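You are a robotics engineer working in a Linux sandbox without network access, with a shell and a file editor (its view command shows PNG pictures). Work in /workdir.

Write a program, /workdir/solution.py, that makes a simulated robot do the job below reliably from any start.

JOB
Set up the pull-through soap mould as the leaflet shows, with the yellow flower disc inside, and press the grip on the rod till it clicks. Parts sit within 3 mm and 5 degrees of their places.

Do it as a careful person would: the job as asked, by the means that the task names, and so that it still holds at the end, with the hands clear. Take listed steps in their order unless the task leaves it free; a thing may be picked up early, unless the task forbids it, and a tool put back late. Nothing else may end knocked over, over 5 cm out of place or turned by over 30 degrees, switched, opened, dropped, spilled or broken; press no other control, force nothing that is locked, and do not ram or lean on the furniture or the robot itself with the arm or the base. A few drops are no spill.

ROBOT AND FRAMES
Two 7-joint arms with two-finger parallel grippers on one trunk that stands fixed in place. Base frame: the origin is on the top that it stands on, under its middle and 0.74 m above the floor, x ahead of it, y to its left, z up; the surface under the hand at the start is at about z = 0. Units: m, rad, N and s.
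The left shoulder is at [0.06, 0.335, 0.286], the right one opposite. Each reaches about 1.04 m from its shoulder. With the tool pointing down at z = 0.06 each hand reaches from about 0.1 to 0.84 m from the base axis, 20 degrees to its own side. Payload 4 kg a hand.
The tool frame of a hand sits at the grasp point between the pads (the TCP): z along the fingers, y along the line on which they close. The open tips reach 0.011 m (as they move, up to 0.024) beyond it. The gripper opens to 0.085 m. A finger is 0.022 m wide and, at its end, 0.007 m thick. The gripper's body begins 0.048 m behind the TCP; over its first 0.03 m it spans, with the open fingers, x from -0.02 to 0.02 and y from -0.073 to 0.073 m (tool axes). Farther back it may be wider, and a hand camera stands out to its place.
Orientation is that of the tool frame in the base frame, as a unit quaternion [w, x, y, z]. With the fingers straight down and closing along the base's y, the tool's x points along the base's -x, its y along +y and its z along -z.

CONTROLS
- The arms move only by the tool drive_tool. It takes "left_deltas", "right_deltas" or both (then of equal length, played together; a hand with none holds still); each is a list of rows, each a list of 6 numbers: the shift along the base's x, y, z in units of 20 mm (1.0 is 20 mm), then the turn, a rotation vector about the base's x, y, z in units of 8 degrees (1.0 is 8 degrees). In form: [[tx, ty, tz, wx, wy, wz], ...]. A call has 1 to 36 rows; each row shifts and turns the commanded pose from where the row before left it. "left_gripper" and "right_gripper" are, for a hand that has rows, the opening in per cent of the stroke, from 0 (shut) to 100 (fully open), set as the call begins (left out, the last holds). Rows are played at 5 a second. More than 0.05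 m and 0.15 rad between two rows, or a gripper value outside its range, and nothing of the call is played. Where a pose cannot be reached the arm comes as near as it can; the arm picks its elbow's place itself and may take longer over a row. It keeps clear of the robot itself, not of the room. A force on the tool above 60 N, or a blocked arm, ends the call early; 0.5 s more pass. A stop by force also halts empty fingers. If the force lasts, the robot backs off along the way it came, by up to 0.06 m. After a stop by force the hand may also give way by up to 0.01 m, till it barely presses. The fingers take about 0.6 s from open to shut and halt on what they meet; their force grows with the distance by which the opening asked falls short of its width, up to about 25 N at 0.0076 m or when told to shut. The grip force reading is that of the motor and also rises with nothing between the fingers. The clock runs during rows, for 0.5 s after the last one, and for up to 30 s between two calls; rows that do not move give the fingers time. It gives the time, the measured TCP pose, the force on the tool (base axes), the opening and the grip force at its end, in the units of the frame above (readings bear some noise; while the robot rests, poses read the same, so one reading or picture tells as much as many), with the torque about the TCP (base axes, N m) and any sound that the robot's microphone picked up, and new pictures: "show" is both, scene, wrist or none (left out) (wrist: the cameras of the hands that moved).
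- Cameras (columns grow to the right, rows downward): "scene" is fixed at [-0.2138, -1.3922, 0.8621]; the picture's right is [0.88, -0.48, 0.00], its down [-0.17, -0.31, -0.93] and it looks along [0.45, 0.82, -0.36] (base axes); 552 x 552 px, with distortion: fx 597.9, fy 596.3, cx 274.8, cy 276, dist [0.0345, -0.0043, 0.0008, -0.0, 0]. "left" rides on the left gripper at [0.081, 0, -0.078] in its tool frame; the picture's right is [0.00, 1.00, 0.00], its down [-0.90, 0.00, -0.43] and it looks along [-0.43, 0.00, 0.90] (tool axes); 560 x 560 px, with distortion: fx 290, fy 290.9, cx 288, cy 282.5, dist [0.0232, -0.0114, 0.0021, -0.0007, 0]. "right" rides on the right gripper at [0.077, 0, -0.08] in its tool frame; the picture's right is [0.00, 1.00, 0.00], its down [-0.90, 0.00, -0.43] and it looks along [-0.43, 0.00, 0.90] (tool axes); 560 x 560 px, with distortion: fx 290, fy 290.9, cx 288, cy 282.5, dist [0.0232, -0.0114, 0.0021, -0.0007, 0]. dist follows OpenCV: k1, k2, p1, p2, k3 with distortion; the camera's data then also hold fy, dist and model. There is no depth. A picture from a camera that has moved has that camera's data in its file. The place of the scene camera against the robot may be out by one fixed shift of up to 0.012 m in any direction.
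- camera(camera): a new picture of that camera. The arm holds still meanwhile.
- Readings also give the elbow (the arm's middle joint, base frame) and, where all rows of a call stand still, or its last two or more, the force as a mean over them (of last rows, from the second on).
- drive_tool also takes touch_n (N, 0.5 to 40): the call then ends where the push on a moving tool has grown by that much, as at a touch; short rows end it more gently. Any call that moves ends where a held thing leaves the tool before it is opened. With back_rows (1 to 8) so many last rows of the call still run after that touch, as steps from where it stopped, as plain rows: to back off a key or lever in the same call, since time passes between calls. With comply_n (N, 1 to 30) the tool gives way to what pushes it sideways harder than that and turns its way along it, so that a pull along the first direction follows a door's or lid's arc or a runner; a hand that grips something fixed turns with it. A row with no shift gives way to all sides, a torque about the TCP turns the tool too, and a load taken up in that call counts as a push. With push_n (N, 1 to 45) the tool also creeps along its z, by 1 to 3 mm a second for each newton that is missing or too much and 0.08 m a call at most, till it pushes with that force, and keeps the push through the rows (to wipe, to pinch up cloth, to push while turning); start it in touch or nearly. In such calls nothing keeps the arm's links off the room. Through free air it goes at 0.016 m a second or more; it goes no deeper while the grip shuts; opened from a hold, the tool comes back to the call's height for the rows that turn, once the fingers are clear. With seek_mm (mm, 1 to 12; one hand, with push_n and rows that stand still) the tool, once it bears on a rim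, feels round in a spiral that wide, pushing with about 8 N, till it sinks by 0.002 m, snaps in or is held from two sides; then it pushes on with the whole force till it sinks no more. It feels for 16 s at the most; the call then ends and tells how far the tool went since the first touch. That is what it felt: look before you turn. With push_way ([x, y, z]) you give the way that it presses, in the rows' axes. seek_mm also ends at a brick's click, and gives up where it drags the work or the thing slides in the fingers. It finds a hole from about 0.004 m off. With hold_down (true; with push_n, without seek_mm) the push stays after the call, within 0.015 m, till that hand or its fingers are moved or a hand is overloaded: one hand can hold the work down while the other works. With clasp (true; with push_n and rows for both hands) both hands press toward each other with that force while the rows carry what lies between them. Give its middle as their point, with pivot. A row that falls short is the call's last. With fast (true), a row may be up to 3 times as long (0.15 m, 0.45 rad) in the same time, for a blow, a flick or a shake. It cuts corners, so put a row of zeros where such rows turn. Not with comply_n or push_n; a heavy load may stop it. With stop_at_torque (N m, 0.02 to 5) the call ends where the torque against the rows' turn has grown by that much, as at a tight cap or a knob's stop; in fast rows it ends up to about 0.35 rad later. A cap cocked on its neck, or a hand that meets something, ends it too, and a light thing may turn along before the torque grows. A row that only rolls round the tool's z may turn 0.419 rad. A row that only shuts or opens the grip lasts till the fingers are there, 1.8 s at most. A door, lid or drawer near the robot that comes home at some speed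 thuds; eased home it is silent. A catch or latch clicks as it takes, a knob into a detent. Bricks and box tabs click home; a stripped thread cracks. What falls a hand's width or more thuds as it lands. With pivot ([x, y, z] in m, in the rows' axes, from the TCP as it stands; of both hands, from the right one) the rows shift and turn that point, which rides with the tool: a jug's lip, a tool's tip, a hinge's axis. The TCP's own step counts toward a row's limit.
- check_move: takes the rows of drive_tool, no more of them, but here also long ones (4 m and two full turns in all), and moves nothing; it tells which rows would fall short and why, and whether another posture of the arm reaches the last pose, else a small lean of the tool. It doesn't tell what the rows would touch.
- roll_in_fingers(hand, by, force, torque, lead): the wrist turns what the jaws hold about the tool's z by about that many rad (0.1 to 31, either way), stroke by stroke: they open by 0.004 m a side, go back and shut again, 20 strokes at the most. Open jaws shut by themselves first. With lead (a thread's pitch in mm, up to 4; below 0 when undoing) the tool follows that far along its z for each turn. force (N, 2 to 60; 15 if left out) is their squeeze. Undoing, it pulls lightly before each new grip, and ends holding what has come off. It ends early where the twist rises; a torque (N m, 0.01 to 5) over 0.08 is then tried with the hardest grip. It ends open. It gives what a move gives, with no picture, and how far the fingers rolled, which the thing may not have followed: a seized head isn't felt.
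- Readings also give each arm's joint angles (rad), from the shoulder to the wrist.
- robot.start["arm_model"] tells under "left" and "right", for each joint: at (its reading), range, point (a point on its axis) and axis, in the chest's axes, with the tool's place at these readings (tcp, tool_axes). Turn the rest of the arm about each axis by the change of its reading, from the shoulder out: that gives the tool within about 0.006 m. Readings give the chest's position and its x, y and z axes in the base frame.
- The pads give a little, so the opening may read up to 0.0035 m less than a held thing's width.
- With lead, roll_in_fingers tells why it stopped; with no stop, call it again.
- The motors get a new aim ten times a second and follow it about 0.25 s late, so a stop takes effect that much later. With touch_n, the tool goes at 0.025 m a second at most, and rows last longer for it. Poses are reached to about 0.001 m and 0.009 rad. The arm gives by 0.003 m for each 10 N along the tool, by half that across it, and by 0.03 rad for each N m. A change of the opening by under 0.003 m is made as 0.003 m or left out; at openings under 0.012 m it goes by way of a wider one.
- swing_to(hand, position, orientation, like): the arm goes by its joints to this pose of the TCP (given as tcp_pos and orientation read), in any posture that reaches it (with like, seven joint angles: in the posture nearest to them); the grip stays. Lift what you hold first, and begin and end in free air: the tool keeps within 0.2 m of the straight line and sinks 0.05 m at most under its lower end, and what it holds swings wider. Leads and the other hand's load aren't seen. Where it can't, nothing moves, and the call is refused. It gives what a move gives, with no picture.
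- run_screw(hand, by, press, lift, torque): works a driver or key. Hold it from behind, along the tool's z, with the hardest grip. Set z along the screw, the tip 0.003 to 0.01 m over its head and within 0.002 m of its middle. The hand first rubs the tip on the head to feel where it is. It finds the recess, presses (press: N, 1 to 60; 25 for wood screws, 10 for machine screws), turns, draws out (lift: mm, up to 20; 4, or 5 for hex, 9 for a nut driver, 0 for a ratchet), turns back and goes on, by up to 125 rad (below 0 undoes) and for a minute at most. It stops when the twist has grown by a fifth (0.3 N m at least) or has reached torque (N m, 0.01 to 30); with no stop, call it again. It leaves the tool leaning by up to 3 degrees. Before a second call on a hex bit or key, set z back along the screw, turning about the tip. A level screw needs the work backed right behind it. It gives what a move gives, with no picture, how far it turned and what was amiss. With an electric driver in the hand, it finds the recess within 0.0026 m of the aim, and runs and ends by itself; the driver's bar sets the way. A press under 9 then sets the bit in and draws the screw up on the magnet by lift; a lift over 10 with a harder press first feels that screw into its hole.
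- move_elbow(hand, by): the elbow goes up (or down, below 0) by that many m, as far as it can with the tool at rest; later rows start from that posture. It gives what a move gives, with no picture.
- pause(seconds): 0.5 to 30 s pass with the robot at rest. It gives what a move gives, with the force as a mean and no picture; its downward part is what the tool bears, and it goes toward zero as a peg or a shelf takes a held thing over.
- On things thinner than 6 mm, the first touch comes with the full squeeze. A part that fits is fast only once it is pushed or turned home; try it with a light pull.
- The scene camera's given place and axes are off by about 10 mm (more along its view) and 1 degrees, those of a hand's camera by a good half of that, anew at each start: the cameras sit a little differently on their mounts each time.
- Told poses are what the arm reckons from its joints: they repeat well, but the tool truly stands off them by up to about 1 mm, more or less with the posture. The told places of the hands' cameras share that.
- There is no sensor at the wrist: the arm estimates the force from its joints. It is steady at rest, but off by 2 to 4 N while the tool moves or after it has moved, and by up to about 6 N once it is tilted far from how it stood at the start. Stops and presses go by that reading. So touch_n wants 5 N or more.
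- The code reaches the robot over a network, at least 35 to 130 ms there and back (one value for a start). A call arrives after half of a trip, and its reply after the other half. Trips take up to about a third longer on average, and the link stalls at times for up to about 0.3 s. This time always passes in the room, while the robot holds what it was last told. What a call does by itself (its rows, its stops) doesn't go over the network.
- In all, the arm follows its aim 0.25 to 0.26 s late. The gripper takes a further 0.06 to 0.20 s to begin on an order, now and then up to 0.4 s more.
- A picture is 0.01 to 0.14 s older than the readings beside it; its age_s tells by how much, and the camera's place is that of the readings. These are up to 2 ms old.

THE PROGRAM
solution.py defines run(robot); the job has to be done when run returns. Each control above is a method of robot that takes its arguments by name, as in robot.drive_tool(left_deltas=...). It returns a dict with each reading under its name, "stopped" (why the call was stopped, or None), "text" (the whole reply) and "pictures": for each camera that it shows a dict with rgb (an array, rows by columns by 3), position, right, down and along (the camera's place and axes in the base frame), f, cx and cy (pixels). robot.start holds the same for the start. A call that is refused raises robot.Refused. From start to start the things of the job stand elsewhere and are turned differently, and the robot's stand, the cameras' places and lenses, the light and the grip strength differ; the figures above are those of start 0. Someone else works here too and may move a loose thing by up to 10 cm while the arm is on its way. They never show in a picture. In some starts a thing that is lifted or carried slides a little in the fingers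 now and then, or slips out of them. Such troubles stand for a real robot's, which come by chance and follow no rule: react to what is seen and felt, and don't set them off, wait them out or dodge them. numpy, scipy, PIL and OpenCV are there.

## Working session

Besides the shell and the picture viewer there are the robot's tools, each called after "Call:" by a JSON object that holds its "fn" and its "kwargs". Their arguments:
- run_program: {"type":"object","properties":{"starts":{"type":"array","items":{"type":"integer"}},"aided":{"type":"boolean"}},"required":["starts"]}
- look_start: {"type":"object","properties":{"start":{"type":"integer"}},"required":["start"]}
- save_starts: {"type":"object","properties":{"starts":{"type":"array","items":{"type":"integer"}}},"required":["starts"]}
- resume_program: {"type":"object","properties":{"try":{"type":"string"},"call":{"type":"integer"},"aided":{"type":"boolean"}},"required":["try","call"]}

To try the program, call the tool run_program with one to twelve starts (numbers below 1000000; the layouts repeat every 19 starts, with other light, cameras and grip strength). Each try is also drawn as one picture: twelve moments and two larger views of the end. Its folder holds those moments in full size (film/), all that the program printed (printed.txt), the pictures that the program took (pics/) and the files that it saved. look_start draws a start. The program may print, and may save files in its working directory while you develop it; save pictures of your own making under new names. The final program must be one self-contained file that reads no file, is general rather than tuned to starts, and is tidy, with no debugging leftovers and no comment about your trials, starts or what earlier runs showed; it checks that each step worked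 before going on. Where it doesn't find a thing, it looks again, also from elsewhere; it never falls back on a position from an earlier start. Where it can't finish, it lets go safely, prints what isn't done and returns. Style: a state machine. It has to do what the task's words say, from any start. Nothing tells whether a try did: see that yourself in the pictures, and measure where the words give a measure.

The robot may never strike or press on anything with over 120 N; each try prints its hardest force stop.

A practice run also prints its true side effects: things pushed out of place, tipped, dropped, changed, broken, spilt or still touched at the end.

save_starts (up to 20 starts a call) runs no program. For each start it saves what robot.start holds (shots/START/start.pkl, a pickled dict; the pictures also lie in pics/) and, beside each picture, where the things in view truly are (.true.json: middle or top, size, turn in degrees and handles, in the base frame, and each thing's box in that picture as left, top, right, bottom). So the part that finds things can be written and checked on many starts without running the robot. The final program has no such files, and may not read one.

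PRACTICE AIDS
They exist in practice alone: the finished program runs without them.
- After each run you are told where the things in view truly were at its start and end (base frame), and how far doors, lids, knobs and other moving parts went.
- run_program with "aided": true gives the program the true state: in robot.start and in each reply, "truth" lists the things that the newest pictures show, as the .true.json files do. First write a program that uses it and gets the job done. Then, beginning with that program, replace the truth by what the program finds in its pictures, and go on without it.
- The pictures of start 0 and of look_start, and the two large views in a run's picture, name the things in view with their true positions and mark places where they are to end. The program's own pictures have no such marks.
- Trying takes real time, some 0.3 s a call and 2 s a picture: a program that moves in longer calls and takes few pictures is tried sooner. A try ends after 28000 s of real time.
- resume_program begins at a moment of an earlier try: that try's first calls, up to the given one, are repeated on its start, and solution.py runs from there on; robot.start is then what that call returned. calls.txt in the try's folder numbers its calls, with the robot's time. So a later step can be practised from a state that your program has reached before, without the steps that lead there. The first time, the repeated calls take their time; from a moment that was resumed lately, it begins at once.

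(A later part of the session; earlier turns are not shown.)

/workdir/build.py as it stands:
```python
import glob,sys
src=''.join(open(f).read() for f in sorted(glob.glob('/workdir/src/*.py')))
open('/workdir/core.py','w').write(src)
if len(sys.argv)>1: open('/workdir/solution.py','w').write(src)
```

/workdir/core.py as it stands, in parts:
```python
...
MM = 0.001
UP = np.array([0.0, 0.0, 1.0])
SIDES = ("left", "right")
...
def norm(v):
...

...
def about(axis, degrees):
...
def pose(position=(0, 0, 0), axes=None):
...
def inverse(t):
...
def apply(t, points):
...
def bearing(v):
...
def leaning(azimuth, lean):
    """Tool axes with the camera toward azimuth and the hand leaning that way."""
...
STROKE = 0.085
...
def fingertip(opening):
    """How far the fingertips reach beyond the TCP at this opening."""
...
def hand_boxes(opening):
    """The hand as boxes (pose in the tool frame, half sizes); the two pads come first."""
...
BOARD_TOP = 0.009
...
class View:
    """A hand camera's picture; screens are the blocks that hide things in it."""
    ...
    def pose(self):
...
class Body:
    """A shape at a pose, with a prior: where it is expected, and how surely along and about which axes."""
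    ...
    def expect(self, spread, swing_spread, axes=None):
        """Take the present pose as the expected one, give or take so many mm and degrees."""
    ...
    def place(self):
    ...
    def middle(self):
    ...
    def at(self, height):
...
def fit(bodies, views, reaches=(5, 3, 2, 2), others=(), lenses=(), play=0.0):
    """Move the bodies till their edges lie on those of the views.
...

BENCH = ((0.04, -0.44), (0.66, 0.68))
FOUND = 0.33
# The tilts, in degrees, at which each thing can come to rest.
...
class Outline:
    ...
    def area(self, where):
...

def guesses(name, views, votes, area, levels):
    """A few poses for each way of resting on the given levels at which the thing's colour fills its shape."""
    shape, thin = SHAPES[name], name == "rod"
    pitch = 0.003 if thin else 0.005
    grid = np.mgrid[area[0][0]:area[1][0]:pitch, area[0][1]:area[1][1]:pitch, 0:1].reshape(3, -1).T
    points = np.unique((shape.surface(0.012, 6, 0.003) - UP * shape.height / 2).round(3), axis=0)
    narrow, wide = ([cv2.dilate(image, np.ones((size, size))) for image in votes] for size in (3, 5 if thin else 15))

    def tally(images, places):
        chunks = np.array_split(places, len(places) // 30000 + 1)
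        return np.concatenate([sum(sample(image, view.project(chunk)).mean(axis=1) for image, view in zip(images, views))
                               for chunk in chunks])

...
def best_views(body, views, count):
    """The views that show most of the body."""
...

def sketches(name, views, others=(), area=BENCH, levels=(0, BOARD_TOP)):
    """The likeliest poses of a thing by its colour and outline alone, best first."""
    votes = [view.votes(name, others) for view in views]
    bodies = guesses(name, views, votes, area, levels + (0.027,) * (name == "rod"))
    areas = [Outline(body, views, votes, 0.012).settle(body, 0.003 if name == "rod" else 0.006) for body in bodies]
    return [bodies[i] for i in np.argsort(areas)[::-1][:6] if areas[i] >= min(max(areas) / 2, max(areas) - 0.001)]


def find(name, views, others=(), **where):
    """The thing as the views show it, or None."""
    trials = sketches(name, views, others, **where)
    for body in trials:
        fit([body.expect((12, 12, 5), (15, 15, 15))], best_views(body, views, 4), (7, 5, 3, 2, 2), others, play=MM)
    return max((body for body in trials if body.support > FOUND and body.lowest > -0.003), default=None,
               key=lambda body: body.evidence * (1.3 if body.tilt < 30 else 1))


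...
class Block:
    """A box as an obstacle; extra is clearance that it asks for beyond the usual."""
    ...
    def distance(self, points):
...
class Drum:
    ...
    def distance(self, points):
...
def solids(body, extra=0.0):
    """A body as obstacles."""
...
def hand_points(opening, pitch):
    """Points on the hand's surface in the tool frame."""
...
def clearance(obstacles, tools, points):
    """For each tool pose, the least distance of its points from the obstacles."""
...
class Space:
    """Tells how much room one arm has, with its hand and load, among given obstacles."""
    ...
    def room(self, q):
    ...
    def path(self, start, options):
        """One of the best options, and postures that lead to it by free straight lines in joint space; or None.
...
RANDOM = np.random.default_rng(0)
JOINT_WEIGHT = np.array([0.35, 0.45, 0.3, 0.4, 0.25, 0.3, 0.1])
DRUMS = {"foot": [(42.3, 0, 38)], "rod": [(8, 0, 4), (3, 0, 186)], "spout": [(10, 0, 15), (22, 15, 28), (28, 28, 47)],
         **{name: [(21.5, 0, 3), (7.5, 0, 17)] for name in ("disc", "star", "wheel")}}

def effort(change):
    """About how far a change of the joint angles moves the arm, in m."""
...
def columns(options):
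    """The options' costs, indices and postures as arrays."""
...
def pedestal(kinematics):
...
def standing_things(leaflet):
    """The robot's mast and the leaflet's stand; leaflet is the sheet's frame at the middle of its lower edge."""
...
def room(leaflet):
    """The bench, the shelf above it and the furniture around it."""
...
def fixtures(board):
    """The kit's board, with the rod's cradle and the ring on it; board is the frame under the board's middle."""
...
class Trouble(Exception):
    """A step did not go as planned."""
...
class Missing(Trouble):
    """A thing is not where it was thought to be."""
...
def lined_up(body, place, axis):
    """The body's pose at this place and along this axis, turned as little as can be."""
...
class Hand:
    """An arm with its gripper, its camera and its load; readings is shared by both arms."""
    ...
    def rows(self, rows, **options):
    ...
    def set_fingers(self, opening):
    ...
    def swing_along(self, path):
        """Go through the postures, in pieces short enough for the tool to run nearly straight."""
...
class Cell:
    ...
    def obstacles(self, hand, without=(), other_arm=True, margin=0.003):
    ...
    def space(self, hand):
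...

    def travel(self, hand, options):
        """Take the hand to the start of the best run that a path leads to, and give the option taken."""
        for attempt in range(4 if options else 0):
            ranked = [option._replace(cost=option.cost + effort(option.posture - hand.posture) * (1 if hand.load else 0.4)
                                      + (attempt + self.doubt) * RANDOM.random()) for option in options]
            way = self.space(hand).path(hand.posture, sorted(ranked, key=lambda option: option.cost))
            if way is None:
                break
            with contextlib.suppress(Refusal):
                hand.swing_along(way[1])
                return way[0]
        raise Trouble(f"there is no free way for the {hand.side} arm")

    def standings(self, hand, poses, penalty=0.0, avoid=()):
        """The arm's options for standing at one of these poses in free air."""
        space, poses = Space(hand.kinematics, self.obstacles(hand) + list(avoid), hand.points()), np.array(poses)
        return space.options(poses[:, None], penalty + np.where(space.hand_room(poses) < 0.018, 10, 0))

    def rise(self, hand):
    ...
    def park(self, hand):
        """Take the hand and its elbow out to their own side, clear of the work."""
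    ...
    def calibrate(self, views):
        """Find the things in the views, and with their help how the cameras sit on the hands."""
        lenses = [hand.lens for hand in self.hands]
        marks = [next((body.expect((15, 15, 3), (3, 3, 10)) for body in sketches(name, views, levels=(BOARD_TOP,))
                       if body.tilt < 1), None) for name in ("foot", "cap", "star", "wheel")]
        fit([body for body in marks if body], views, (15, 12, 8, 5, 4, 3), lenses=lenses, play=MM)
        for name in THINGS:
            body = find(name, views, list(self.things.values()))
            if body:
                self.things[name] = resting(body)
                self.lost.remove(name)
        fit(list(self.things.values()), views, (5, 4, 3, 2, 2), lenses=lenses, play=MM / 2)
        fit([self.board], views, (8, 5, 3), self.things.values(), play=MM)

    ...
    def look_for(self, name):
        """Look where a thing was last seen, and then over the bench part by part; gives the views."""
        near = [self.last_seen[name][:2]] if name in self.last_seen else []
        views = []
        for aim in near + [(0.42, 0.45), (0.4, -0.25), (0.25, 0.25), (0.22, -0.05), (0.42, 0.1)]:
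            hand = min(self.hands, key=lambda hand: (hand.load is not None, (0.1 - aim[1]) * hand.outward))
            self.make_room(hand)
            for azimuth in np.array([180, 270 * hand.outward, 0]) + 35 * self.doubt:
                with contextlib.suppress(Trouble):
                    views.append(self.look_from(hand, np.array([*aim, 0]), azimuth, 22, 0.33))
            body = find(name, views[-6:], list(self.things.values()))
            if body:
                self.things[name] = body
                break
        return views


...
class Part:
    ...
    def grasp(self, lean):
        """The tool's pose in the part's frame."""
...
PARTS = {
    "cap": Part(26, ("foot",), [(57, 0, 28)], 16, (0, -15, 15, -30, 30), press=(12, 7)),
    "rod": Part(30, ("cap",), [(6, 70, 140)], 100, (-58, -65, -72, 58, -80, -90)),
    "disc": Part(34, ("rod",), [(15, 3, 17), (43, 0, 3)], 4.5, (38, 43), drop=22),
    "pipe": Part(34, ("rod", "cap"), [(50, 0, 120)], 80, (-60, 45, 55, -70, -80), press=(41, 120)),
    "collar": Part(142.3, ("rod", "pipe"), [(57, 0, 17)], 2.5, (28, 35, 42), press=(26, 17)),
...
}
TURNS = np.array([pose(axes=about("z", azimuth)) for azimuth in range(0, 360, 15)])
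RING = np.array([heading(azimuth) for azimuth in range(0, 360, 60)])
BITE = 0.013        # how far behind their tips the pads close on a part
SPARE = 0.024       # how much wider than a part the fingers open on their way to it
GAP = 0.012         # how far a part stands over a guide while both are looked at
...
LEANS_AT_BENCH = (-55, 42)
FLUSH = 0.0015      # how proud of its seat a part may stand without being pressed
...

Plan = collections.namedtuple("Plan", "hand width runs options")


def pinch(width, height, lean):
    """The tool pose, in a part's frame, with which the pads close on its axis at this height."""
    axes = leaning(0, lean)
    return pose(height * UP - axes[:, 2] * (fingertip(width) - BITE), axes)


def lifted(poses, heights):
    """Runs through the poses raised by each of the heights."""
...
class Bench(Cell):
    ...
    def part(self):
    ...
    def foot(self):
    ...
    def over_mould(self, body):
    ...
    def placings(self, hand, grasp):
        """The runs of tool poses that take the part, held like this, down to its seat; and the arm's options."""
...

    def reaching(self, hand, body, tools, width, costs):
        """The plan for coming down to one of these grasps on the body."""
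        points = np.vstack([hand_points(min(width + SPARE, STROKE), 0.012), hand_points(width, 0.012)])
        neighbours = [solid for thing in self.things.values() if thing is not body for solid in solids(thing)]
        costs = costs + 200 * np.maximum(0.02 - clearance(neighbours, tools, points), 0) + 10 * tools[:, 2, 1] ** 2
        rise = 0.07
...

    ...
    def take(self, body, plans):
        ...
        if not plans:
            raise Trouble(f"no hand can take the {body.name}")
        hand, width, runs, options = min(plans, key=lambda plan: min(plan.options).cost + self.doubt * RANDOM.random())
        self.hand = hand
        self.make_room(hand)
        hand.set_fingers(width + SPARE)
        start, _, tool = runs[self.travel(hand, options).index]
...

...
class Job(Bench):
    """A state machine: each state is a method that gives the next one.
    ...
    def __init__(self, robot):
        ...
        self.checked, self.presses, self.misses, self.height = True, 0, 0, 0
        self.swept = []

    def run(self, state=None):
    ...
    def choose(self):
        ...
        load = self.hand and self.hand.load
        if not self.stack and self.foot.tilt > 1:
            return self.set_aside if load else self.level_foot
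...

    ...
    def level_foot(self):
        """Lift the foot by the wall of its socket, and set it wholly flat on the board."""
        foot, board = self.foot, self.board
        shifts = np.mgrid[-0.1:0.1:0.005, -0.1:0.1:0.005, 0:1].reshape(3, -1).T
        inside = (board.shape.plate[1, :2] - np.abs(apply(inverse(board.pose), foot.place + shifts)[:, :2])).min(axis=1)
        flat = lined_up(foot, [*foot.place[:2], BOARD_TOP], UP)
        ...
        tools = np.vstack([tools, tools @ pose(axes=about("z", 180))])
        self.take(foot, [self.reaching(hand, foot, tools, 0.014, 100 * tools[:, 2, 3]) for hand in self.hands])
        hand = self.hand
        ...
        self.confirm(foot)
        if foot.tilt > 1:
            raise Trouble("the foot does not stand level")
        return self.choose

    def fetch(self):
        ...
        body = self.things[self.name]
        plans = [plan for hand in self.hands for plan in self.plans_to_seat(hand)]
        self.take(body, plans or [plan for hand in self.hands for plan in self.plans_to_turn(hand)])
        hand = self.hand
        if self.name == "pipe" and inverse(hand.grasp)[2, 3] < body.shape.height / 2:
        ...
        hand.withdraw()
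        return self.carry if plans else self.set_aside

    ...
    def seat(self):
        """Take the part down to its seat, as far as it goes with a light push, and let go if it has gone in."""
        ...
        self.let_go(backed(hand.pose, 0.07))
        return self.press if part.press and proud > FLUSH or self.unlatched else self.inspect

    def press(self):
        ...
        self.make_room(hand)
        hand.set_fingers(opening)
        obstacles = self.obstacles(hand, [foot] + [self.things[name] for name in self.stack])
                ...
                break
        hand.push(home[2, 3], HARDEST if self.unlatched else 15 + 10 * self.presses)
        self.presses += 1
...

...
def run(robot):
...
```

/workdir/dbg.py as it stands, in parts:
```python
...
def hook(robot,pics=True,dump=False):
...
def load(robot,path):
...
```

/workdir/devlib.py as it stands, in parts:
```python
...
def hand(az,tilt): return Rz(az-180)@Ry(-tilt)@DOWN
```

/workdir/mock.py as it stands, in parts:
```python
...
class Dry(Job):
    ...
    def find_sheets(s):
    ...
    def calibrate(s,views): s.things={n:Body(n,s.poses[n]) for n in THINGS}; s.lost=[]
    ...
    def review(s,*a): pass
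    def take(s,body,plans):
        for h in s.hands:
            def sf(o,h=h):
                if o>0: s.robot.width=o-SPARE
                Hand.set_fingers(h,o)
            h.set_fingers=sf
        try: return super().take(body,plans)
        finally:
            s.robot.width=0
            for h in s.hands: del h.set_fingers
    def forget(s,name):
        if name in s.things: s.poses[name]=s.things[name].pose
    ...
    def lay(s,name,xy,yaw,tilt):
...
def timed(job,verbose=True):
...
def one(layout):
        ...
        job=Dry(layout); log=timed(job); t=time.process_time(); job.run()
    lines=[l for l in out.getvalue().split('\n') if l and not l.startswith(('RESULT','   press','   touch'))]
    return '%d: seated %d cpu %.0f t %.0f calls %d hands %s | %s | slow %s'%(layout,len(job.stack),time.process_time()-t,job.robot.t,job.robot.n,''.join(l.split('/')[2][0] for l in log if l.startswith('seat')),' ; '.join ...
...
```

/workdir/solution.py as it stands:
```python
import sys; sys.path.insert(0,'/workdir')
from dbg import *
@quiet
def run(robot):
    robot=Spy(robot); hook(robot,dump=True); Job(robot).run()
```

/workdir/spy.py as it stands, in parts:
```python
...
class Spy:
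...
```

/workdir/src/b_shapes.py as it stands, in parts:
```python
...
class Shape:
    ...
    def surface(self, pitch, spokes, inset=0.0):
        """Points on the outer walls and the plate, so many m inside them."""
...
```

```bash
cd /workdir && cat > t24.py <<'EOF'
# false positives of find() when the true thing is blanked out
from dv import *
import glob,json,sys,os
from PIL import Image
np.set_printoptions(suppress=True,linewidth=200,precision=3)
def views_of(run,first,last,d):
    lens=dict(zip(SIDES,[h[0] for h in d['hands']])); out=[]
    for f in sorted(glob.glob(run+'/pics/*.png')):
        n,side=os.path.basename(f)[:-4].split('_')
        if side=='scene' or not first<=int(n)<=last: continue
        p=json.load(open(f[:-4]+'.json')); p['rgb']=np.array(Image.open(f).convert('RGB'))
        v=View(p,lens[side],[])
        cam=pose([0.081,0,-0.078] if side=='left' else [0.077,0,-0.08],Rotation.from_matrix(np.array([[0,1,0],[-0.902,0,-0.431],[-0.431,0,0.902]]).T).as_matrix())
        tool=v.told@inverse(cam)
        v.screens=[b for b in [Block(tool@fr,h) for fr,h in hand_boxes(0.085)]+standing_things(d['leaflet']) if b.distance(v.told[:3,3])>0.025]
        out.append(v)
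    return out
def survey(run):
    f=sorted(glob.glob(run+'/s0*.pkl'))[0]; d=pickle.load(open(f,'rb'))
    fs=sorted(glob.glob(run+'/pics/*_[lr]*.png'))[2:10]; last=int(os.path.basename(fs[-1])[:3])
    return d,views_of(run,1,last,d)
def one(run):
    d,views=survey(run); things={n:Body(n,p) for n,p in d['things'].items()}; out=[]
    fixed=standing_things(d['leaflet'])+fixtures(d['board'])[1:]
    for name in ('cap','spout','disc','pipe','collar','grip','rod'):
        if name not in things: continue
        true=things[name]; others=[b for n,b in things.items() if n!=name]
        fit([true],best_views(true,views,4),(2,),others); s='%s %-6s true %.2f/%d'%(run[5:],name,true.support,true.seen)
        ghost=Body(name,true.pose); ghost.name='ghost'
        trials=sketches(name,views,others+[ghost])
        for b in trials: fit([b.expect((12,12,5),(15,15,15))],best_views(b,views,4),(7,5,3,2,2),others+[ghost],play=MM)
        for b in trials:
            if b.support>0.27 and b.lowest>-0.003 and norm(b.middle-true.middle)>0.03:
                pen=min(o.distance(apply(b.pose,b.shape.skin)).min() for o in fixed+[x for t in others for x in solids(t)])
                s+=' | FALSE %.2f/%d at %s tilt %.0f low %.0f pen %.0f'%(b.support,b.seen,b.middle,b.tilt,b.lowest*1000,pen*1000)
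        out.append(s)
    return '\n'.join(out)
if __name__=='__main__':
    from multiprocessing import Pool
    for o in Pool(2).imap(one,sys.argv[1:]): print(o,flush=True)
EOF
export OMP_NUM_THREADS=1 OPENBLAS_NUM_THREADS=1; time python3 t24.py runs/027_start* runs/024_start* > v/fp.txt; grep FALSE v/fp.txt | cut -c1-260; for n in cap spout disc pipe collar grip rod; do echo -n "$n: "; grep " $n " v/fp.txt | awk '{printf "%s ",$4}'; echo; done
```

```text
024_start10 rod    true 0.43/534 | FALSE 0.35/429 at [ 0.423 -0.137  0.032] tilt 90 low 24 pen -4
024_start2 grip   true 0.42/209 | FALSE 0.30/41 at [ 0.238 -0.453  0.022] tilt 174 low 8 pen 364 | FALSE 0.28/33 at [ 0.23  -0.454  0.022] tilt 5 low 8 pen 364 | FALSE 0.29/42 at [ 0.256 -0.449  0.021] tilt 178 low 8 pen 362
cap: 0.65/748 0.52/697 0.54/710 0.59/679 0.48/709 0.52/707 0.54/738 0.73/726 0.57/702 0.51/726 0.52/695 0.62/705 
spout: 0.65/689 0.48/442 0.46/686 0.52/693 0.43/379 0.44/651 0.58/524 0.50/638 0.52/670 0.48/659 0.43/668 0.53/680 
disc: 0.46/362 0.38/557 0.39/577 0.41/478 0.37/492 0.35/548 0.38/558 0.51/501 0.42/488 0.39/550 0.38/382 0.42/524 
pipe: 0.58/706 0.51/548 0.40/664 0.44/223 0.40/783 0.51/613 0.60/616 0.49/593 0.52/775 0.55/790 
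collar: 0.60/437 0.46/441 0.44/470 0.55/450 0.40/409 0.43/445 0.54/470 0.50/427 0.50/413 0.43/417 0.46/417 0.53/424 
grip: 0.53/216 0.47/202 0.40/207 0.47/203 0.35/219 0.37/201 0.45/202 0.57/201 0.45/218 0.42/209 0.40/216 0.55/197 
rod: 0.40/537 0.39/532 0.38/555 0.38/554 0.41/538 0.41/527 0.44/545 0.42/522 0.43/534 0.35/534 0.40/530 0.39/545 
real	0m56.109s
user	1m48.302s
sys	0m1.388s
```

```bash
cd /workdir && for s in 0 12; do grep -B3 -A7 "slipped" runs/027_start$s/log.txt | cut -c1-200; done; cat > t25.py <<'EOF'
import pickle,glob,sys,numpy as np
np.set_printoptions(suppress=True,precision=3)
for run in sys.argv[1:]:
    fs=sorted(glob.glob(run+'/s0*.pkl')); D=[pickle.load(open(f,'rb')) for f in fs]
    for i,d in enumerate(D):
        if d['state']=='recover':
            n=d['own']['name']; r=d['readings']; p=D[i-1]
            nxt=next((e for e in D[i+1:] if e['state'] in('fetch','give_up')),D[-1])
            print(run[5:],p['state'],n,'t %.0f->%.0f'%(p['readings']['t'],r['t']),'tcp',np.array(p['readings'][d['hand']+'_tcp_pos']),'->',np.array(r[d['hand']+'_tcp_pos']),'found',n in nxt['things'] and (nxt['things'][n][:3,3],round(np.degrees(np.arccos(nxt['things'][n][2,2])))))
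EOF
python3 t25.py runs/027_start0 runs/027_start12
```

```text
  fit21 #114 | disc d[-0.1 0.0 0.0] 0.0° t18.8 s0.54/401 err[-0.2 -1.3 0.1] T19
== carry disc left #117 t240 real 247
   #118 swing_to stopped (left hand): the held thing left the tool; the commanded pose is now the measured one
carry (disc): the disc slipped out of the fingers
== recover disc left #118 t241 real 249
== search disc left #122 t247 real 252
== fetch disc left #133 t274 real 268
  fit22 #137 | disc d[-0.3 -0.9 -0.0] 0.1° t21.3 s0.57/269 err[-0.0 -0.5 1.4] T21
  fit23 #139 | disc d[0.0 0.0 -0.0] 0.0° t21.3 s0.60/340 err[-0.0 -0.5 1.4] T21
  fit24 #141 | disc d[-0.1 -0.1 -0.0] 0.0° t21.3 s0.58/399 err[-0.1 -0.6 1.4] T21
== carry disc left #144 t295 real 282
  fit25 #119 | disc d[-0.2 -0.2 0.0] 0.0° t0.3 s0.65/371 err[-0.7 -0.5 -0.5] T0
== carry disc right #122 t274 real 262
   #123 swing_to stopped (right hand): the held thing left the tool; the commanded pose is now the measured one
carry (disc): the disc slipped out of the fingers
== recover disc right #123 t275 real 263
== search disc right #127 t280 real 265
== fetch disc right #137 t303 real 280
  fit26 #143 | disc d[-0.1 0.3 0.0] 0.1° t0.3 s0.65/295 err[-0.0 -0.7 -0.7] T0
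  fit27 #145 | disc d[-0.5 0.1 0.0] 0.1° t0.3 s0.67/347 err[-0.5 -0.6 -0.7] T0
  fit28 #147 | disc d[-0.1 -0.2 0.0] 0.1° t0.3 s0.64/371 err[-0.6 -0.8 -0.6] T0
== carry disc right #150 t328 real 296
--
  fit51 #265 | collar d[-0.1 -0.1 0.0] 0.1° t0.1 s0.64/325 err[0.7 -0.3 -0.4] T0
== carry collar right #268 t560 real 533
   #269 swing_to stopped (right hand): the held thing left the tool; the commanded pose is now the measured one
carry (collar): the collar slipped out of the fingers
== recover collar right #269 t562 real 534
== search collar right #273 t567 real 537
== fetch collar right #280 t587 real 551
  fit52 #283 | collar d[0.8 -0.4 -0.0] 0.0° t0.2 s0.66/250 err[0.8 -0.4 0.5] T0
  fit53 #285 | collar d[0.2 -0.1 -0.0] 0.1° t0.1 s0.64/311 err[0.9 -0.4 0.5] T0
  fit54 #287 | collar d[0.1 0.0 -0.0] 0.0° t0.1 s0.67/313 err[1.0 -0.4 0.5] T0
== carry collar right #290 t602 real 564
027_start0 carry disc t 240->241 tcp [0.428 0.385 0.109] -> [0.421 0.374 0.112] found (array([0.42 , 0.378, 0.009]), 21)
027_start12 carry disc t 274->275 tcp [0.26  0.246 0.11 ] -> [0.26  0.246 0.109] found (array([0.26 , 0.255, 0.009]), 0)
027_start12 carry collar t 560->562 tcp [ 0.243 -0.042  0.106] -> [ 0.245 -0.039  0.11 ] found (array([ 0.242, -0.028,  0.01 ]), 0)
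```

```bash
cd /workdir && cat > ed.py <<'EOF'
def sub(path,a,b,n=1):
    s=open(path).read(); assert s.count(a)==n,(path,a,s.count(a)); open(path,'w').write(s.replace(a,b))
def between(path,a,b,new):
    s=open(path).read(); i=s.index(a); j=s.index(b,i+1) if b else len(s); open(path,'w').write(s[:i]+new+s[j:])
A,B,C,D,E,F,G,H=('/workdir/src/'+n+'.py' for n in('a_base','b_shapes','c_fit','d_find','e_plan','f_hand','g_cell','h_job'))
EOF
python3 - <<'EOF'
from ed import *
between(D,'def find(name',None,'''def find(name, views, others, fixed):
    """The thing as the views show it, on the bench and outside the fixed obstacles; or None."""
    trials = sketches(name, views, others)
    for body in trials:
        fit([body.expect((12, 12, 5), (15, 15, 15))], best_views(body, views, 4), (7, 5, 3, 2, 2), others, play=MM)
    possible = [body for body in trials if body.lowest > -0.003 and all(block.distance(body.middle) > 0 for block in fixed)]
    return max((body for body in possible if body.support > FOUND and body.evidence > 8), default=None,
               key=lambda body: body.evidence * (1.3 if body.tilt < 30 else 1))
''')
sub(D,'FOUND = 0.33','FOUND = 0.3         # the share of a thing\'s edges that has to show')
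sub(D,'def sketches(name, views, others=(), area=BENCH, levels','def sketches(name, views, others=(), levels')
sub(D,'guesses(name, views, votes, area, levels + ','guesses(name, views, votes, levels + ')
sub(D,'def guesses(name, views, votes, area, levels)','def guesses(name, views, votes, levels)')
sub(D,'np.mgrid[area[0][0]:area[1][0]:pitch, area[0][1]:area[1][1]:pitch, 0:1]','np.mgrid[slice(*BENCH[0], pitch), slice(*BENCH[1], pitch), 0:1]')
sub(D,'BENCH = ((0.04, -0.44), (0.66, 0.68))','BENCH = ((0.04, 0.66), (-0.44, 0.68))')
sub(G,'find(name, views, list(self.things.values()))','find(name, views, list(self.things.values()), standing_things(self.leaflet.pose))')
sub(G,'find(name, views[-6:], list(self.things.values()))','find(name, views[-6:], list(self.things.values()), standing_things(self.leaflet.pose))')
between(G,'    def travel(','    def standings(','''    def travel(self, hand, options):
        """Take the hand to the start of the best run that a path leads to, and give the option taken."""
        refused = []
        for _ in range(4 if options else 0):
            ranked = [option._replace(cost=option.cost + effort(option.posture - hand.posture) * (1 if hand.load else 0.4)
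                                      + sum(4 * np.exp(-5 * effort(option.posture - q)) for q in refused)
                                      + (len(refused) + self.doubt) * RANDOM.random()) for option in options]
            way = self.space(hand).path(hand.posture, sorted(ranked, key=lambda option: option.cost))
            if way is None:
                break
            try:
                hand.swing_along(way[1])
                return way[0]
            except Refusal:
                refused.append(way[0].posture)
        raise Trouble(f"there is no free way for the {hand.side} arm")

''')
sub(H,'''raise Trouble(f"no hand can take the {body.name}")''','''raise Missing(body.name, "cannot be taken by either hand")''')
sub(H,'''if not self.stack and self.foot.tilt > 1:''','''if not self.stack and self.foot.tilt > (3 if self.levelled else 1):''')
sub(H,'''        if foot.tilt > 1:
            raise Trouble("the foot does not stand level")''','''        self.levelled = True
        if foot.tilt > 3:
            raise Trouble("the foot does not stand level")''')
sub(H,'''"""Lift the foot by the wall of its socket, and set it wholly flat on the board."""''','''"""Lift the foot by the wall of its socket, and set it as far onto the board as there is room."""''')
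sub(H,'''        self.swept = []
''','''        self.levelled, self.swept = False, []
''')
sub(H,'''return self.press if part.press and proud > FLUSH or self.unlatched else self.inspect''','''return self.press if self.name in TIGHT or part.press and proud > FLUSH or self.unlatched else self.inspect''')
sub(H,'''TURNS = np.array''','''TIGHT = ("cap", "pipe")
TURNS = np.array''')
sub(H,'15 + 10 * self.presses','20 + 10 * self.presses')
sub(H,'''        shifts = np.mgrid[-0.1:0.1:0.005, -0.1:0.1:0.005, 0:1].reshape(3, -1).T
''','''        shifts = np.mgrid[-0.045:0.046:0.003, -0.045:0.046:0.003, 0:1].reshape(3, -1).T
        shifts = shifts[np.linalg.norm(shifts, axis=1) < 0.046]
''')
EOF
python3 build.py
cat > dev_drop.py <<'EOF'
import sys; sys.path.insert(0,'/workdir')
from dbg import *
import os
@quiet
def run(robot):
    robot=Spy(robot); hook(robot,dump=True); job=Job(robot)
    start=os.getcwd().split('start')[-1]
    plan=dict(l.split(':') for l in open('/workdir/drops.txt').read().split())
    todo=plan.get(start,'').split(',')
    carry=Job.carry
    def dropping(self):
        if self.name in todo:
            todo.remove(self.name); h=self.hand; b=h.load; h.load=None
            h.rows([[0.3,0.3,0.1,0,0,0]]*3,**{h.side+'_gripper':100.}); raise Missing(b.name,'was dropped for practice')
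        return carry(self)
    dropping.__name__='carry'; Job.carry=dropping
    job.run()
EOF
cp dev_drop.py solution.py; cat > drops.txt <<'EOF'
63:rod,grip 66:pipe,spout 68:cap,rod,grip 71:rod,pipe,collar 73:disc,spout,grip
EOF
export OMP_NUM_THREADS=1 OPENBLAS_NUM_THREADS=1; sed -i "s/('RESULT','   press','   touch')/('RESULT','   ')/" mock.py; python3 mock.py 1 13 18 15
```

```text
1: seated 7 cpu 37 t 612 calls 349 hands llllrlr | Not done: the grip has not clicked. | slow []
13: seated 7 cpu 35 t 570 calls 319 hands rrlrrlr | Not done: the grip has not clicked. | slow []
18: seated 7 cpu 32 t 541 calls 315 hands rrrrrrr | Not done: the grip has not clicked. | slow []
15: seated 7 cpu 31 t 552 calls 307 hands rrrlrlr | Not done: the grip has not clicked. | slow []
```

```bash
cd /workdir && cat > t26.py <<'EOF'
# mock: parts dropped in odd attitudes near where they were picked
from mock import *
import io
def case(a):
    layout,name,tilt,seed=a; rng=np.random.default_rng(seed); out=io.StringIO()
    with contextlib.redirect_stdout(out):
        job=Dry(layout); job.find_sheets(); job.calibrate([]); job.levelled=True
        f=job.foot; f.pose=lined_up(f,[*f.place[:2],BOARD_TOP],UP)
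        for h in job.hands[::-1]: job.park(h)
        for n in PARTS:
            if n==name: break
            job.stack.append(n); job.things[n].pose=lined_up(job.things[n],f.at(PARTS[n].seat),UP)
        job.height=len(job.stack); job.hand=job.hands[0]
        fixed=standing_things(job.leaflet.pose)+fixtures(job.board.pose)[1:]+[pedestal(h.kinematics) for h in job.hands]+[s for n,b in job.things.items() if n!=name for s in solids(b)]
        for k in range(200):
            b=job.lay(name,job.things[name].middle[:2]+rng.normal(0,0.03,2),rng.uniform(0,360),tilt)
            if min(o.distance(apply(b.pose,b.shape.surface(0.004,12))).min() for o in fixed)>0.001: break
        job.things[name]=b; where=b.middle; yaw=bearing(b.axis); gap=min(o.distance(apply(b.pose,b.shape.skin)).min() for o in fixed)
        n0=len(job.stack); ch=job.choose; log=timed(job)
        job.choose=lambda: None if len(job.stack)>n0 else ch()
        t=time.process_time(); job.run(job.choose)
    lines=[l for l in out.getvalue().split('\n') if l and not l.startswith(('RESULT','   '))]
    return '%s L%d %s tilt %d at %s yaw %.0f gap %.0f: aside %d cpu %.0f %s'%('ok  ' if len(job.stack)>n0 else 'FAIL',layout,name,tilt,where[:2],yaw,gap*1000,sum(l.startswith('set_aside') for l in log),time.process_time()-t,' ; '.join(dict.fromkeys(lines))[:150])
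if __name__=='__main__':
    from multiprocessing import Pool
    rng=np.random.default_rng(int(sys.argv[1])); cases=[]
    for spec in sys.argv[3:]:
        n,t=spec.split(':'); cases+=[(int(rng.integers(19)),n,int(t),int(rng.integers(1e6))) for _ in range(int(sys.argv[2]))]
    for o in Pool(2).imap(case,cases): print(o,flush=True)
EOF
export OMP_NUM_THREADS=1 OPENBLAS_NUM_THREADS=1; time timeout 560 python3 t26.py 0 5 rod:88 pipe:90 grip:82 spout:63 cap:90 cap:180 collar:180 disc:180 disc:135 spout:180 grip:180 collar:90
```

```text
ok   L16 rod tilt 88 at [ 0.365 -0.009] yaw 120 gap 2: aside 0 cpu 3 
ok   L9 rod tilt 88 at [ 0.379 -0.051] yaw -8 gap 4: aside 1 cpu 6 
ok   L5 rod tilt 88 at [ 0.38  -0.089] yaw -168 gap 3: aside 0 cpu 2 
ok   L1 rod tilt 88 at [ 0.356 -0.018] yaw -46 gap 20: aside 0 cpu 6 
ok   L3 rod tilt 88 at [ 0.362 -0.122] yaw -172 gap 4: aside 0 cpu 3 
ok   L12 pipe tilt 90 at [0.139 0.269] yaw 15 gap 7: aside 0 cpu 5 
ok   L9 pipe tilt 90 at [0.412 0.296] yaw 27 gap 28: aside 0 cpu 4 
ok   L18 pipe tilt 90 at [0.364 0.501] yaw -10 gap 36: aside 0 cpu 4 
ok   L12 pipe tilt 90 at [0.126 0.247] yaw -175 gap 15: aside 0 cpu 4 
ok   L10 pipe tilt 90 at [0.349 0.381] yaw -111 gap 12: aside 0 cpu 4 
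FAIL L5 grip tilt 82 at [0.461 0.072] yaw -67 gap 6: aside 0 cpu 3 fetch (grip): the grip cannot be taken by either hand ; Not done: the grip.
ok   L12 grip tilt 82 at [ 0.319 -0.033] yaw 82 gap 30: aside 0 cpu 5 multiprocessing.pool.RemoteTraceback: 
"""
Traceback (most recent call last):
  File "/workdir/t26.py", line 21, in case
    t=time.process_time(); job.run(job.choose)
                           ~~~~~~~^^^^^^^^^^^^
  File "/workdir/core.py", line 1688, in run
    state = state()
  File "/workdir/mock.py", line 80, in g
    try: return f()
                ~^^
  File "/workdir/core.py", line 1790, in fetch
    self.take(body, plans or [plan for hand in self.hands for plan in self.plans_to_turn(hand)])
    ~~~~~~~~~^^^^^^^^^^^^^^^^^^^^^^^^^^^^^^^^^^^^^^^^^^^^^^^^^^^^^^^^^^^^^^^^^^^^^^^^^^^^^^^^^^^
  File "/workdir/mock.py", line 57, in take
    try: return super().take(body,plans)
                ~~~~~~~~~~~~^^^^^^^^^^^^
  File "/workdir/core.py", line 1601, in take
    hand, width, runs, options = min(plans, key=lambda plan: min(plan.options).cost + self.doubt * RANDOM.random())
                                 ~~~^^^^^^^^^^^^^^^^^^^^^^^^^^^^^^^^^^^^^^^^^^^^^^^^^^^^^^^^^^^^^^^^^^^^^^^^^^^^^^^
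  File "/workdir/core.py", line 1601, in <lambda>
    hand, width, runs, options = min(plans, key=lambda plan: min(plan.options).cost + self.doubt * RANDOM.random())
                                                             ~~~^^^^^^^^^^^^^^
ValueError: The truth value of an array with more than one element is ambiguous. Use a.any() or a.all()
"""

The above exception was the direct cause of the following exception:

Traceback (most recent call last):
  File "/workdir/t26.py", line 29, in <module>
    for o in Pool(2).imap(case,cases): print(o,flush=True)
             ~~~~~~~~~~~~^^^^^^^^^^^^
ValueError: The truth value of an array with more than one element is ambiguous. Use a.any() or a.all()

real	0m28.330s
user	0m54.087s
sys	0m1.661s
```

```bash
cd /workdir && python3 - <<'EOF'
from ed import *
sub(H,'''        hand, width, runs, options = min(plans, key=lambda plan: min(plan.options).cost + self.doubt * RANDOM.random())
''','''        costs = [min(option.cost for option in plan.options) + self.doubt * RANDOM.random() for plan in plans]
        hand, width, runs, options = plans[np.argmin(costs)]
''')
EOF
python3 build.py; export OMP_NUM_THREADS=1 OPENBLAS_NUM_THREADS=1; time timeout 570 python3 t26.py 1 6 grip:82 spout:63 cap:90 cap:180 collar:180 disc:180 disc:135 spout:180 grip:180 collar:90 | cut -c1-170
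```

```text
ok   L8 grip tilt 82 at [0.425 0.083] yaw 54 gap 38: aside 1 cpu 8 
ok   L14 grip tilt 82 at [0.439 0.209] yaw -74 gap 31: aside 1 cpu 9 
ok   L0 grip tilt 82 at [0.458 0.109] yaw -119 gap 12: aside 0 cpu 3 
ok   L15 grip tilt 82 at [0.316 0.104] yaw 68 gap 38: aside 0 cpu 4 
ok   L4 grip tilt 82 at [0.354 0.14 ] yaw 178 gap 62: aside 1 cpu 9 
FAIL L16 grip tilt 82 at [0.379 0.161] yaw -93 gap 4: aside 0 cpu 4 fetch (grip): the grip cannot be taken by either hand ; Not done: the grip.
ok   L5 spout tilt 63 at [ 0.342 -0.193] yaw 92 gap 15: aside 0 cpu 5 
ok   L4 spout tilt 63 at [ 0.115 -0.027] yaw -56 gap 15: aside 0 cpu 4 
ok   L12 spout tilt 63 at [ 0.209 -0.104] yaw 132 gap 19: aside 0 cpu 3 
ok   L1 spout tilt 63 at [ 0.357 -0.182] yaw 82 gap 35: aside 0 cpu 5 
ok   L16 spout tilt 63 at [ 0.199 -0.055] yaw 106 gap 34: aside 0 cpu 6 
ok   L15 spout tilt 63 at [ 0.218 -0.13 ] yaw 150 gap 15: aside 0 cpu 5 
ok   L15 cap tilt 90 at [0.34 0.27] yaw 88 gap 67: aside 0 cpu 3 press (cap): there is no free way for the left arm
ok   L8 cap tilt 90 at [0.431 0.301] yaw 4 gap 27: aside 1 cpu 6 
ok   L2 cap tilt 90 at [0.407 0.159] yaw -174 gap 43: aside 1 cpu 7 
ok   L2 cap tilt 90 at [0.423 0.15 ] yaw -129 gap 35: aside 0 cpu 3 
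ok   L18 cap tilt 90 at [0.383 0.224] yaw -111 gap 53: aside 0 cpu 3 
ok   L7 cap tilt 90 at [0.367 0.178] yaw -42 gap 13: aside 1 cpu 9 
ok   L17 cap tilt 180 at [0.44  0.169] yaw -111 gap 11: aside 2 cpu 11 
ok   L9 cap tilt 180 at [0.41  0.176] yaw -118 gap 51: aside 2 cpu 9 
ok   L0 cap tilt 180 at [0.373 0.064] yaw -167 gap 50: aside 2 cpu 12 
ok   L1 cap tilt 180 at [0.356 0.209] yaw -4 gap 48: aside 2 cpu 14 
ok   L9 cap tilt 180 at [0.398 0.287] yaw -124 gap 10: aside 2 cpu 11 
ok   L2 cap tilt 180 at [0.395 0.189] yaw -122 gap 45: aside 2 cpu 13 
ok   L14 collar tilt 180 at [ 0.234 -0.024] yaw -89 gap 22: aside 1 cpu 7 
ok   L1 collar tilt 180 at [0.209 0.016] yaw -150 gap 5: aside 1 cpu 8 
ok   L5 collar tilt 180 at [ 0.192 -0.034] yaw 13 gap 39: aside 2 cpu 10 
ok   L17 collar tilt 180 at [ 0.27 -0.12] yaw 109 gap 2: aside 1 cpu 7 
ok   L13 collar tilt 180 at [ 0.256 -0.009] yaw -166 gap 44: aside 1 cpu 8 
ok   L6 collar tilt 180 at [ 0.223 -0.084] yaw -30 gap 63: aside 1 cpu 9 
ok   L8 disc tilt 180 at [0.194 0.314] yaw 139 gap 56: aside 1 cpu 5 
ok   L5 disc tilt 180 at [0.424 0.384] yaw -11 gap 56: aside 1 cpu 6 
ok   L8 disc tilt 180 at [0.179 0.295] yaw -110 gap 54: aside 1 cpu 6 
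ok   L8 disc tilt 180 at [0.209 0.309] yaw 18 gap 47: aside 1 cpu 6 
ok   L6 disc tilt 180 at [0.248 0.288] yaw -70 gap 12: aside 1 cpu 6 
ok   L14 disc tilt 180 at [0.184 0.324] yaw 68 gap 55: aside 2 cpu 10 
ok   L8 disc tilt 135 at [0.175 0.287] yaw 70 gap 53: aside 1 cpu 5 
ok   L13 disc tilt 135 at [0.486 0.438] yaw -82 gap 73: aside 1 cpu 5 
ok   L16 disc tilt 135 at [0.198 0.294] yaw 77 gap 31: aside 1 cpu 5 
ok   L6 disc tilt 135 at [0.18  0.299] yaw 49 gap 54: aside 1 cpu 5 
ok   L8 disc tilt 135 at [0.173 0.247] yaw 105 gap 67: aside 1 cpu 5 
ok   L14 disc tilt 135 at [0.257 0.335] yaw -78 gap 33: aside 1 cpu 7 
FAIL L4 spout tilt 180 at [ 0.057 -0.101] yaw 110 gap 29: aside 0 cpu 8 fetch (spout): the spout cannot be taken by either hand ; Not done: the spout, grip.
FAIL L15 spout tilt 180 at [ 0.253 -0.153] yaw 172 gap 28: aside 0 cpu 9 fetch (spout): the spout cannot be taken by either hand ; Not done: the spout, grip.
FAIL L6 spout tilt 180 at [ 0.379 -0.171] yaw 115 gap 3: aside 0 cpu 8 fetch (spout): the spout cannot be taken by either hand ; Not done: the spout, grip.
FAIL L11 spout tilt 180 at [ 0.369 -0.117] yaw 171 gap 17: aside 0 cpu 9 fetch (spout): the spout cannot be taken by either hand ; Not done: the spout, grip.
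FAIL L12 spout tilt 180 at [ 0.163 -0.08 ] yaw 109 gap 60: aside 0 cpu 8 fetch (spout): the spout cannot be taken by either hand ; Not done: the spout, grip.
FAIL L18 spout tilt 180 at [ 0.381 -0.06 ] yaw 85 gap 8: aside 0 cpu 8 fetch (spout): the spout cannot be taken by either hand ; Not done: the spout, grip.
ok   L1 grip tilt 180 at [0.349 0.173] yaw 155 gap 73: aside 2 cpu 15 
ok   L10 grip tilt 180 at [ 0.367 -0.127] yaw -85 gap 30: aside 2 cpu 12 
ok   L1 grip tilt 180 at [0.348 0.167] yaw -155 gap 74: aside 1 cpu 10 
ok   L14 grip tilt 180 at [0.436 0.126] yaw 38 gap 34: aside 1 cpu 10 
ok   L16 grip tilt 180 at [0.458 0.186] yaw 39 gap 8: aside 2 cpu 14 
ok   L10 grip tilt 180 at [ 0.33  -0.117] yaw -145 gap 4: aside 2 cpu 12 
ok   L6 collar tilt 90 at [ 0.204 -0.036] yaw 82 gap 45: aside 0 cpu 2 
ok   L9 collar tilt 90 at [ 0.2   -0.029] yaw 91 gap 48: aside 1 cpu 8 
ok   L4 collar tilt 90 at [ 0.296 -0.114] yaw 61 gap 8: aside 0 cpu 4 
ok   L12 collar tilt 90 at [ 0.254 -0.032] yaw -109 gap 12: aside 0 cpu 4 
ok   L15 collar tilt 90 at [0.204 0.001] yaw 107 gap 60: aside 1 cpu 6 
ok   L5 collar tilt 90 at [0.205 0.027] yaw -135 gap 5: aside 0 cpu 3 
real	3m48.149s
user	7m19.515s
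sys	0m11.418s
```

```bash
cd /workdir && python3 - <<'EOF'
from ed import *
sub(E,'''"spout": [(10, 0, 15), (22, 15, 28), (28, 28, 47)],
''','''
         "spout": [(10, 0, 14), (15, 14, 20), (21, 20, 28), (28, 28, 47)],
''')
sub(E,'''(3, 0, 186)], 
''','''(3, 0, 186)],
''')
sub(H,'''SPARE = 0.024       # how much wider than a part the fingers open on their way to it''','''SPARES = (0.024, 0.01)  # how much wider than a part the fingers open on their way to it, at best and at least''')
sub(H,'"hand width runs options"','"hand width opening runs options"')
sub(H,'''def pinch(width, height, lean):
    """The tool pose, in a part's frame, with which the pads close on its axis at this height."""
    axes = leaning(0, lean)
    return pose(height * UP - axes[:, 2] * (fingertip(width) - BITE), axes)''','''def pinch(width, height, lean, bite=BITE):
    """The tool pose, in a part's frame, with which the pads close on its axis at this height."""
    axes = leaning(0, lean)
    return pose(height * UP - axes[:, 2] * (fingertip(width) - bite), axes)''')
between(H,'    def reaching(','    def take(','''    def reaching(self, hand, body, tools, width, opening, costs):
        """The plan for coming down, with the fingers so far open, to one of these grasps on the body."""
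        points = np.vstack([hand_points(opening, 0.012), hand_points(width, 0.012)])
        neighbours = [solid for thing in self.things.values() if thing is not body for solid in solids(thing)]
        costs = costs + 200 * np.maximum(0.02 - clearance(neighbours, tools, points), 0) + 10 * tools[:, 2, 1] ** 2
        rise = 0.07
        if "rod" in self.stack and self.over_mould(body):
            rise = max(rise, self.things["rod"].at(0.21)[2] - body.lowest)
        runs = lifted(tools, (rise, 0.03, 0))
        space = Space(hand.kinematics, self.obstacles(hand, [body], other_arm=False, margin=MM / 2), points)
        return Plan(hand, width, opening, runs, space.options(runs, costs))

    def gripping(self, hand, body, tools, hold, spare, costs):
        """The plan for those of these grasps that, raised off the bench, still have the hold well between the pads."""
        width, low, high = hold
        opening = min(width + spare, STROKE)
        shut, wide = hand_points(width, 0.012), hand_points(opening, 0.012)
        ground = [room(self.leaflet.pose)[0], fixtures(self.board.pose)[0]]
        tools, first = tools.copy(), tools[:, 2, 3]
        for _ in range(2):
            tools[:, 2, 3] += np.maximum(0.002 - clearance(ground, tools, np.vstack([shut, wide])), 0)
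        line = (body.at(np.arange(low + MM / 2, high, MM)[:, None]) - tools[:, None, :3, 3]) @ tools[:, :3, :3]
        held = ((np.abs(line[..., 0]) < 0.009) & (np.abs(line[..., 1]) < 0.003)
                & (line[..., 2] < fingertip(width) - 0.0025))
        good = (held.sum(axis=1) >= min(4, held.shape[1])) & (clearance(solids(body), tools, shut) > -0.002)
        for run in lifted(tools, (0, 0.015, 0.03)).transpose(1, 0, 2, 3):
            good &= clearance(solids(body), run, wide) > MM
        return self.reaching(hand, body, tools[good], width, opening, (costs + 120 * (tools[:, 2, 3] - first))[good])

    def plans_to_seat(self, hand, spare):
        """Plans for grasps with which the part can go on to its seat."""
        part, body = self.part, self.things[self.name]
        ends = [body.pose] + [body.pose @ pose(UP * body.shape.height, about("x", 180))] * (self.name == "pipe")
        for rank, lean in enumerate(part.leans):
            tools = np.vstack([end @ TURNS @ part.grasp(lean) for end in ends])
            plan = self.gripping(hand, body, tools, part.holds[0], spare, 0.5 * rank)
            onward = plan.options and self.placings(hand, part.grasp(lean))[1][:100]
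            if onward:
                costs, _, postures = columns(onward)
                yield plan._replace(options=[
                    option._replace(cost=option.cost + (costs + effort(postures - option.posture)).min())
                    for option in plan.options])

    def plans_to_turn(self, hand, spare):
        """Plans for any grasps, the better the more upright they let the part be put down."""
        body = self.things[self.name]
        leans = np.arange(-180, 180, 15)
        tilts = np.repeat(np.abs(leans - np.clip(leans, *LEANS_AT_BENCH)), len(TURNS))
        for hold, (bite, cost) in itertools.product(self.part.holds, ((BITE, 0), (BITE / 3, 2))):
            tools = np.vstack([body.pose @ TURNS @ pinch(hold[0], hold[1:].mean(), lean, bite) for lean in leans])
            downward = tools[:, 2, 2] < -0.5
            plan = self.gripping(hand, body, tools[downward], hold, spare, cost + tilts[downward] / 10)
            if plan.options:
                yield plan

''')
sub(H,'hand, width, runs, options = plans[','hand, width, opening, runs, options = plans[')
sub(H,'hand.set_fingers(width + SPARE)','hand.set_fingers(opening)',2)
sub(H,'foot, tools, 0.014, 100 *','foot, tools, 0.014, 0.036, 100 *')
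sub(H,'''        plans = [plan for hand in self.hands for plan in self.plans_to_seat(hand)]
        self.take(body, plans or [plan for hand in self.hands for plan in self.plans_to_turn(hand)])
''','''        for spare, planner in itertools.product(SPARES, (self.plans_to_seat, self.plans_to_turn)):
            plans = [plan for hand in self.hands for plan in planner(hand, spare)]
            if plans:
                break
        self.take(body, plans)
''')
sub(H,'return self.carry if plans else self.set_aside','return self.carry if planner == self.plans_to_seat else self.set_aside')
between('/workdir/mock.py','    def take(s','    def forget(s','''    def take(s,body,plans):
        for h in s.hands:
            def sf(o,h=h):
                if o>0: s.robot.width=next(p.width for p in plans if p.opening==o)
                Hand.set_fingers(h,o)
            h.set_fingers=sf
        try: return super().take(body,plans)
        finally:
            s.robot.width=0
            for h in s.hands: del h.set_fingers
''')
EOF
python3 build.py; export OMP_NUM_THREADS=1 OPENBLAS_NUM_THREADS=1; time timeout 570 python3 t26.py 1 14 grip:82 spout:180 rod:88 | cut -c1-170 | awk '/^ok/{n++; printf "%s/%s/%s ",$3,$(NF-2),$NF; next}{print ""; print}'
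```

```text
grip/1/9 grip/1/11 grip/0/4 grip/0/6 grip/2/12 
FAIL L16 grip tilt 82 at [0.379 0.161] yaw -93 gap 4: aside 0 cpu 15 fetch (grip): the grip cannot be taken by either hand ; Not done: the grip.
grip/0/4 grip/1/9 grip/0/4 
FAIL L1 grip tilt 82 at [0.416 0.112] yaw 82 gap 7: aside 0 cpu 10 fetch (grip): the grip cannot be taken by either hand ; Not done: the grip.
grip/0/4 grip/2/13 grip/1/9 grip/2/12 spout/1/8 spout/1/8 spout/1/9 spout/1/8 spout/1/9 spout/1/8 spout/1/9 spout/2/16 spout/1/9 spout/1/8 spout/1/11 spout/1/11 spout/1/9 spout/1/11 rod/1/6 rod/0/3 rod/0/2 
FAIL L5 rod tilt 88 at [ 0.459 -0.163] yaw 121 gap 9: aside 0 cpu 10 fetch (rod): the rod cannot be taken by either hand ; Not done: the rod, disc, pipe, collar, spout, g
rod/0/3 rod/0/2 rod/1/5 rod/0/2 
FAIL L8 rod tilt 88 at [ 0.444 -0.123] yaw -84 gap 7: aside 0 cpu 11 fetch (rod): the rod cannot be taken by either hand ; Not done: the rod, disc, pipe, collar, spout, g

FAIL L13 rod tilt 88 at [ 0.473 -0.016] yaw -82 gap 6: aside 0 cpu 10 fetch (rod): the rod cannot be taken by either hand ; Not done: the rod, disc, pipe, collar, spout, 
rod/0/3 rod/0/2 rod/0/3 rod/0/3 
real	2m48.608s
user	5m25.162s
sys	0m8.021s
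```

```bash
cd /workdir && python3 - <<'EOF'
from ed import *
sub(H,'[(6, 70, 140)]','[(6, 70, 140), (6, 20, 60), (6, 50, 90), (6, 120, 160)]')
sub(H,'[(50, 0, 120)]','[(50, 0, 120), (50, 0, 50), (50, 70, 120)]')
sub(H,'np.maximum(0.002 - clearance(ground','np.maximum(0.0012 - clearance(ground')
EOF
python3 build.py; export OMP_NUM_THREADS=1 OPENBLAS_NUM_THREADS=1; time timeout 570 python3 t26.py 2 24 rod:88 | cut -c1-170 | awk '/^ok/{n++; printf "%s/%s/%s ",$3,$(NF-2),$NF; next}{print ""; print}'; cat solution.py | head -8
```

```text
rod/1/8 rod/0/2 rod/1/8 rod/0/2 rod/1/6 rod/0/3 rod/1/7 rod/0/2 rod/0/2 rod/0/3 rod/0/3 rod/1/7 rod/0/3 rod/1/10 rod/0/2 rod/0/4 rod/0/4 rod/0/3 rod/0/3 rod/0/3 rod/1/7 rod/0/2 rod/0/2 rod/0/3 import sys; sys.path.insert(0,'/workdir')
from dbg import *
import os
@quiet
def run(robot):
    robot=Spy(robot); hook(robot,dump=True); job=Job(robot)
    start=os.getcwd().split('start')[-1]
    plan=dict(l.split(':') for l in open('/workdir/drops.txt').read().split())
real	0m55.161s
user	1m45.250s
sys	0m2.849s
```

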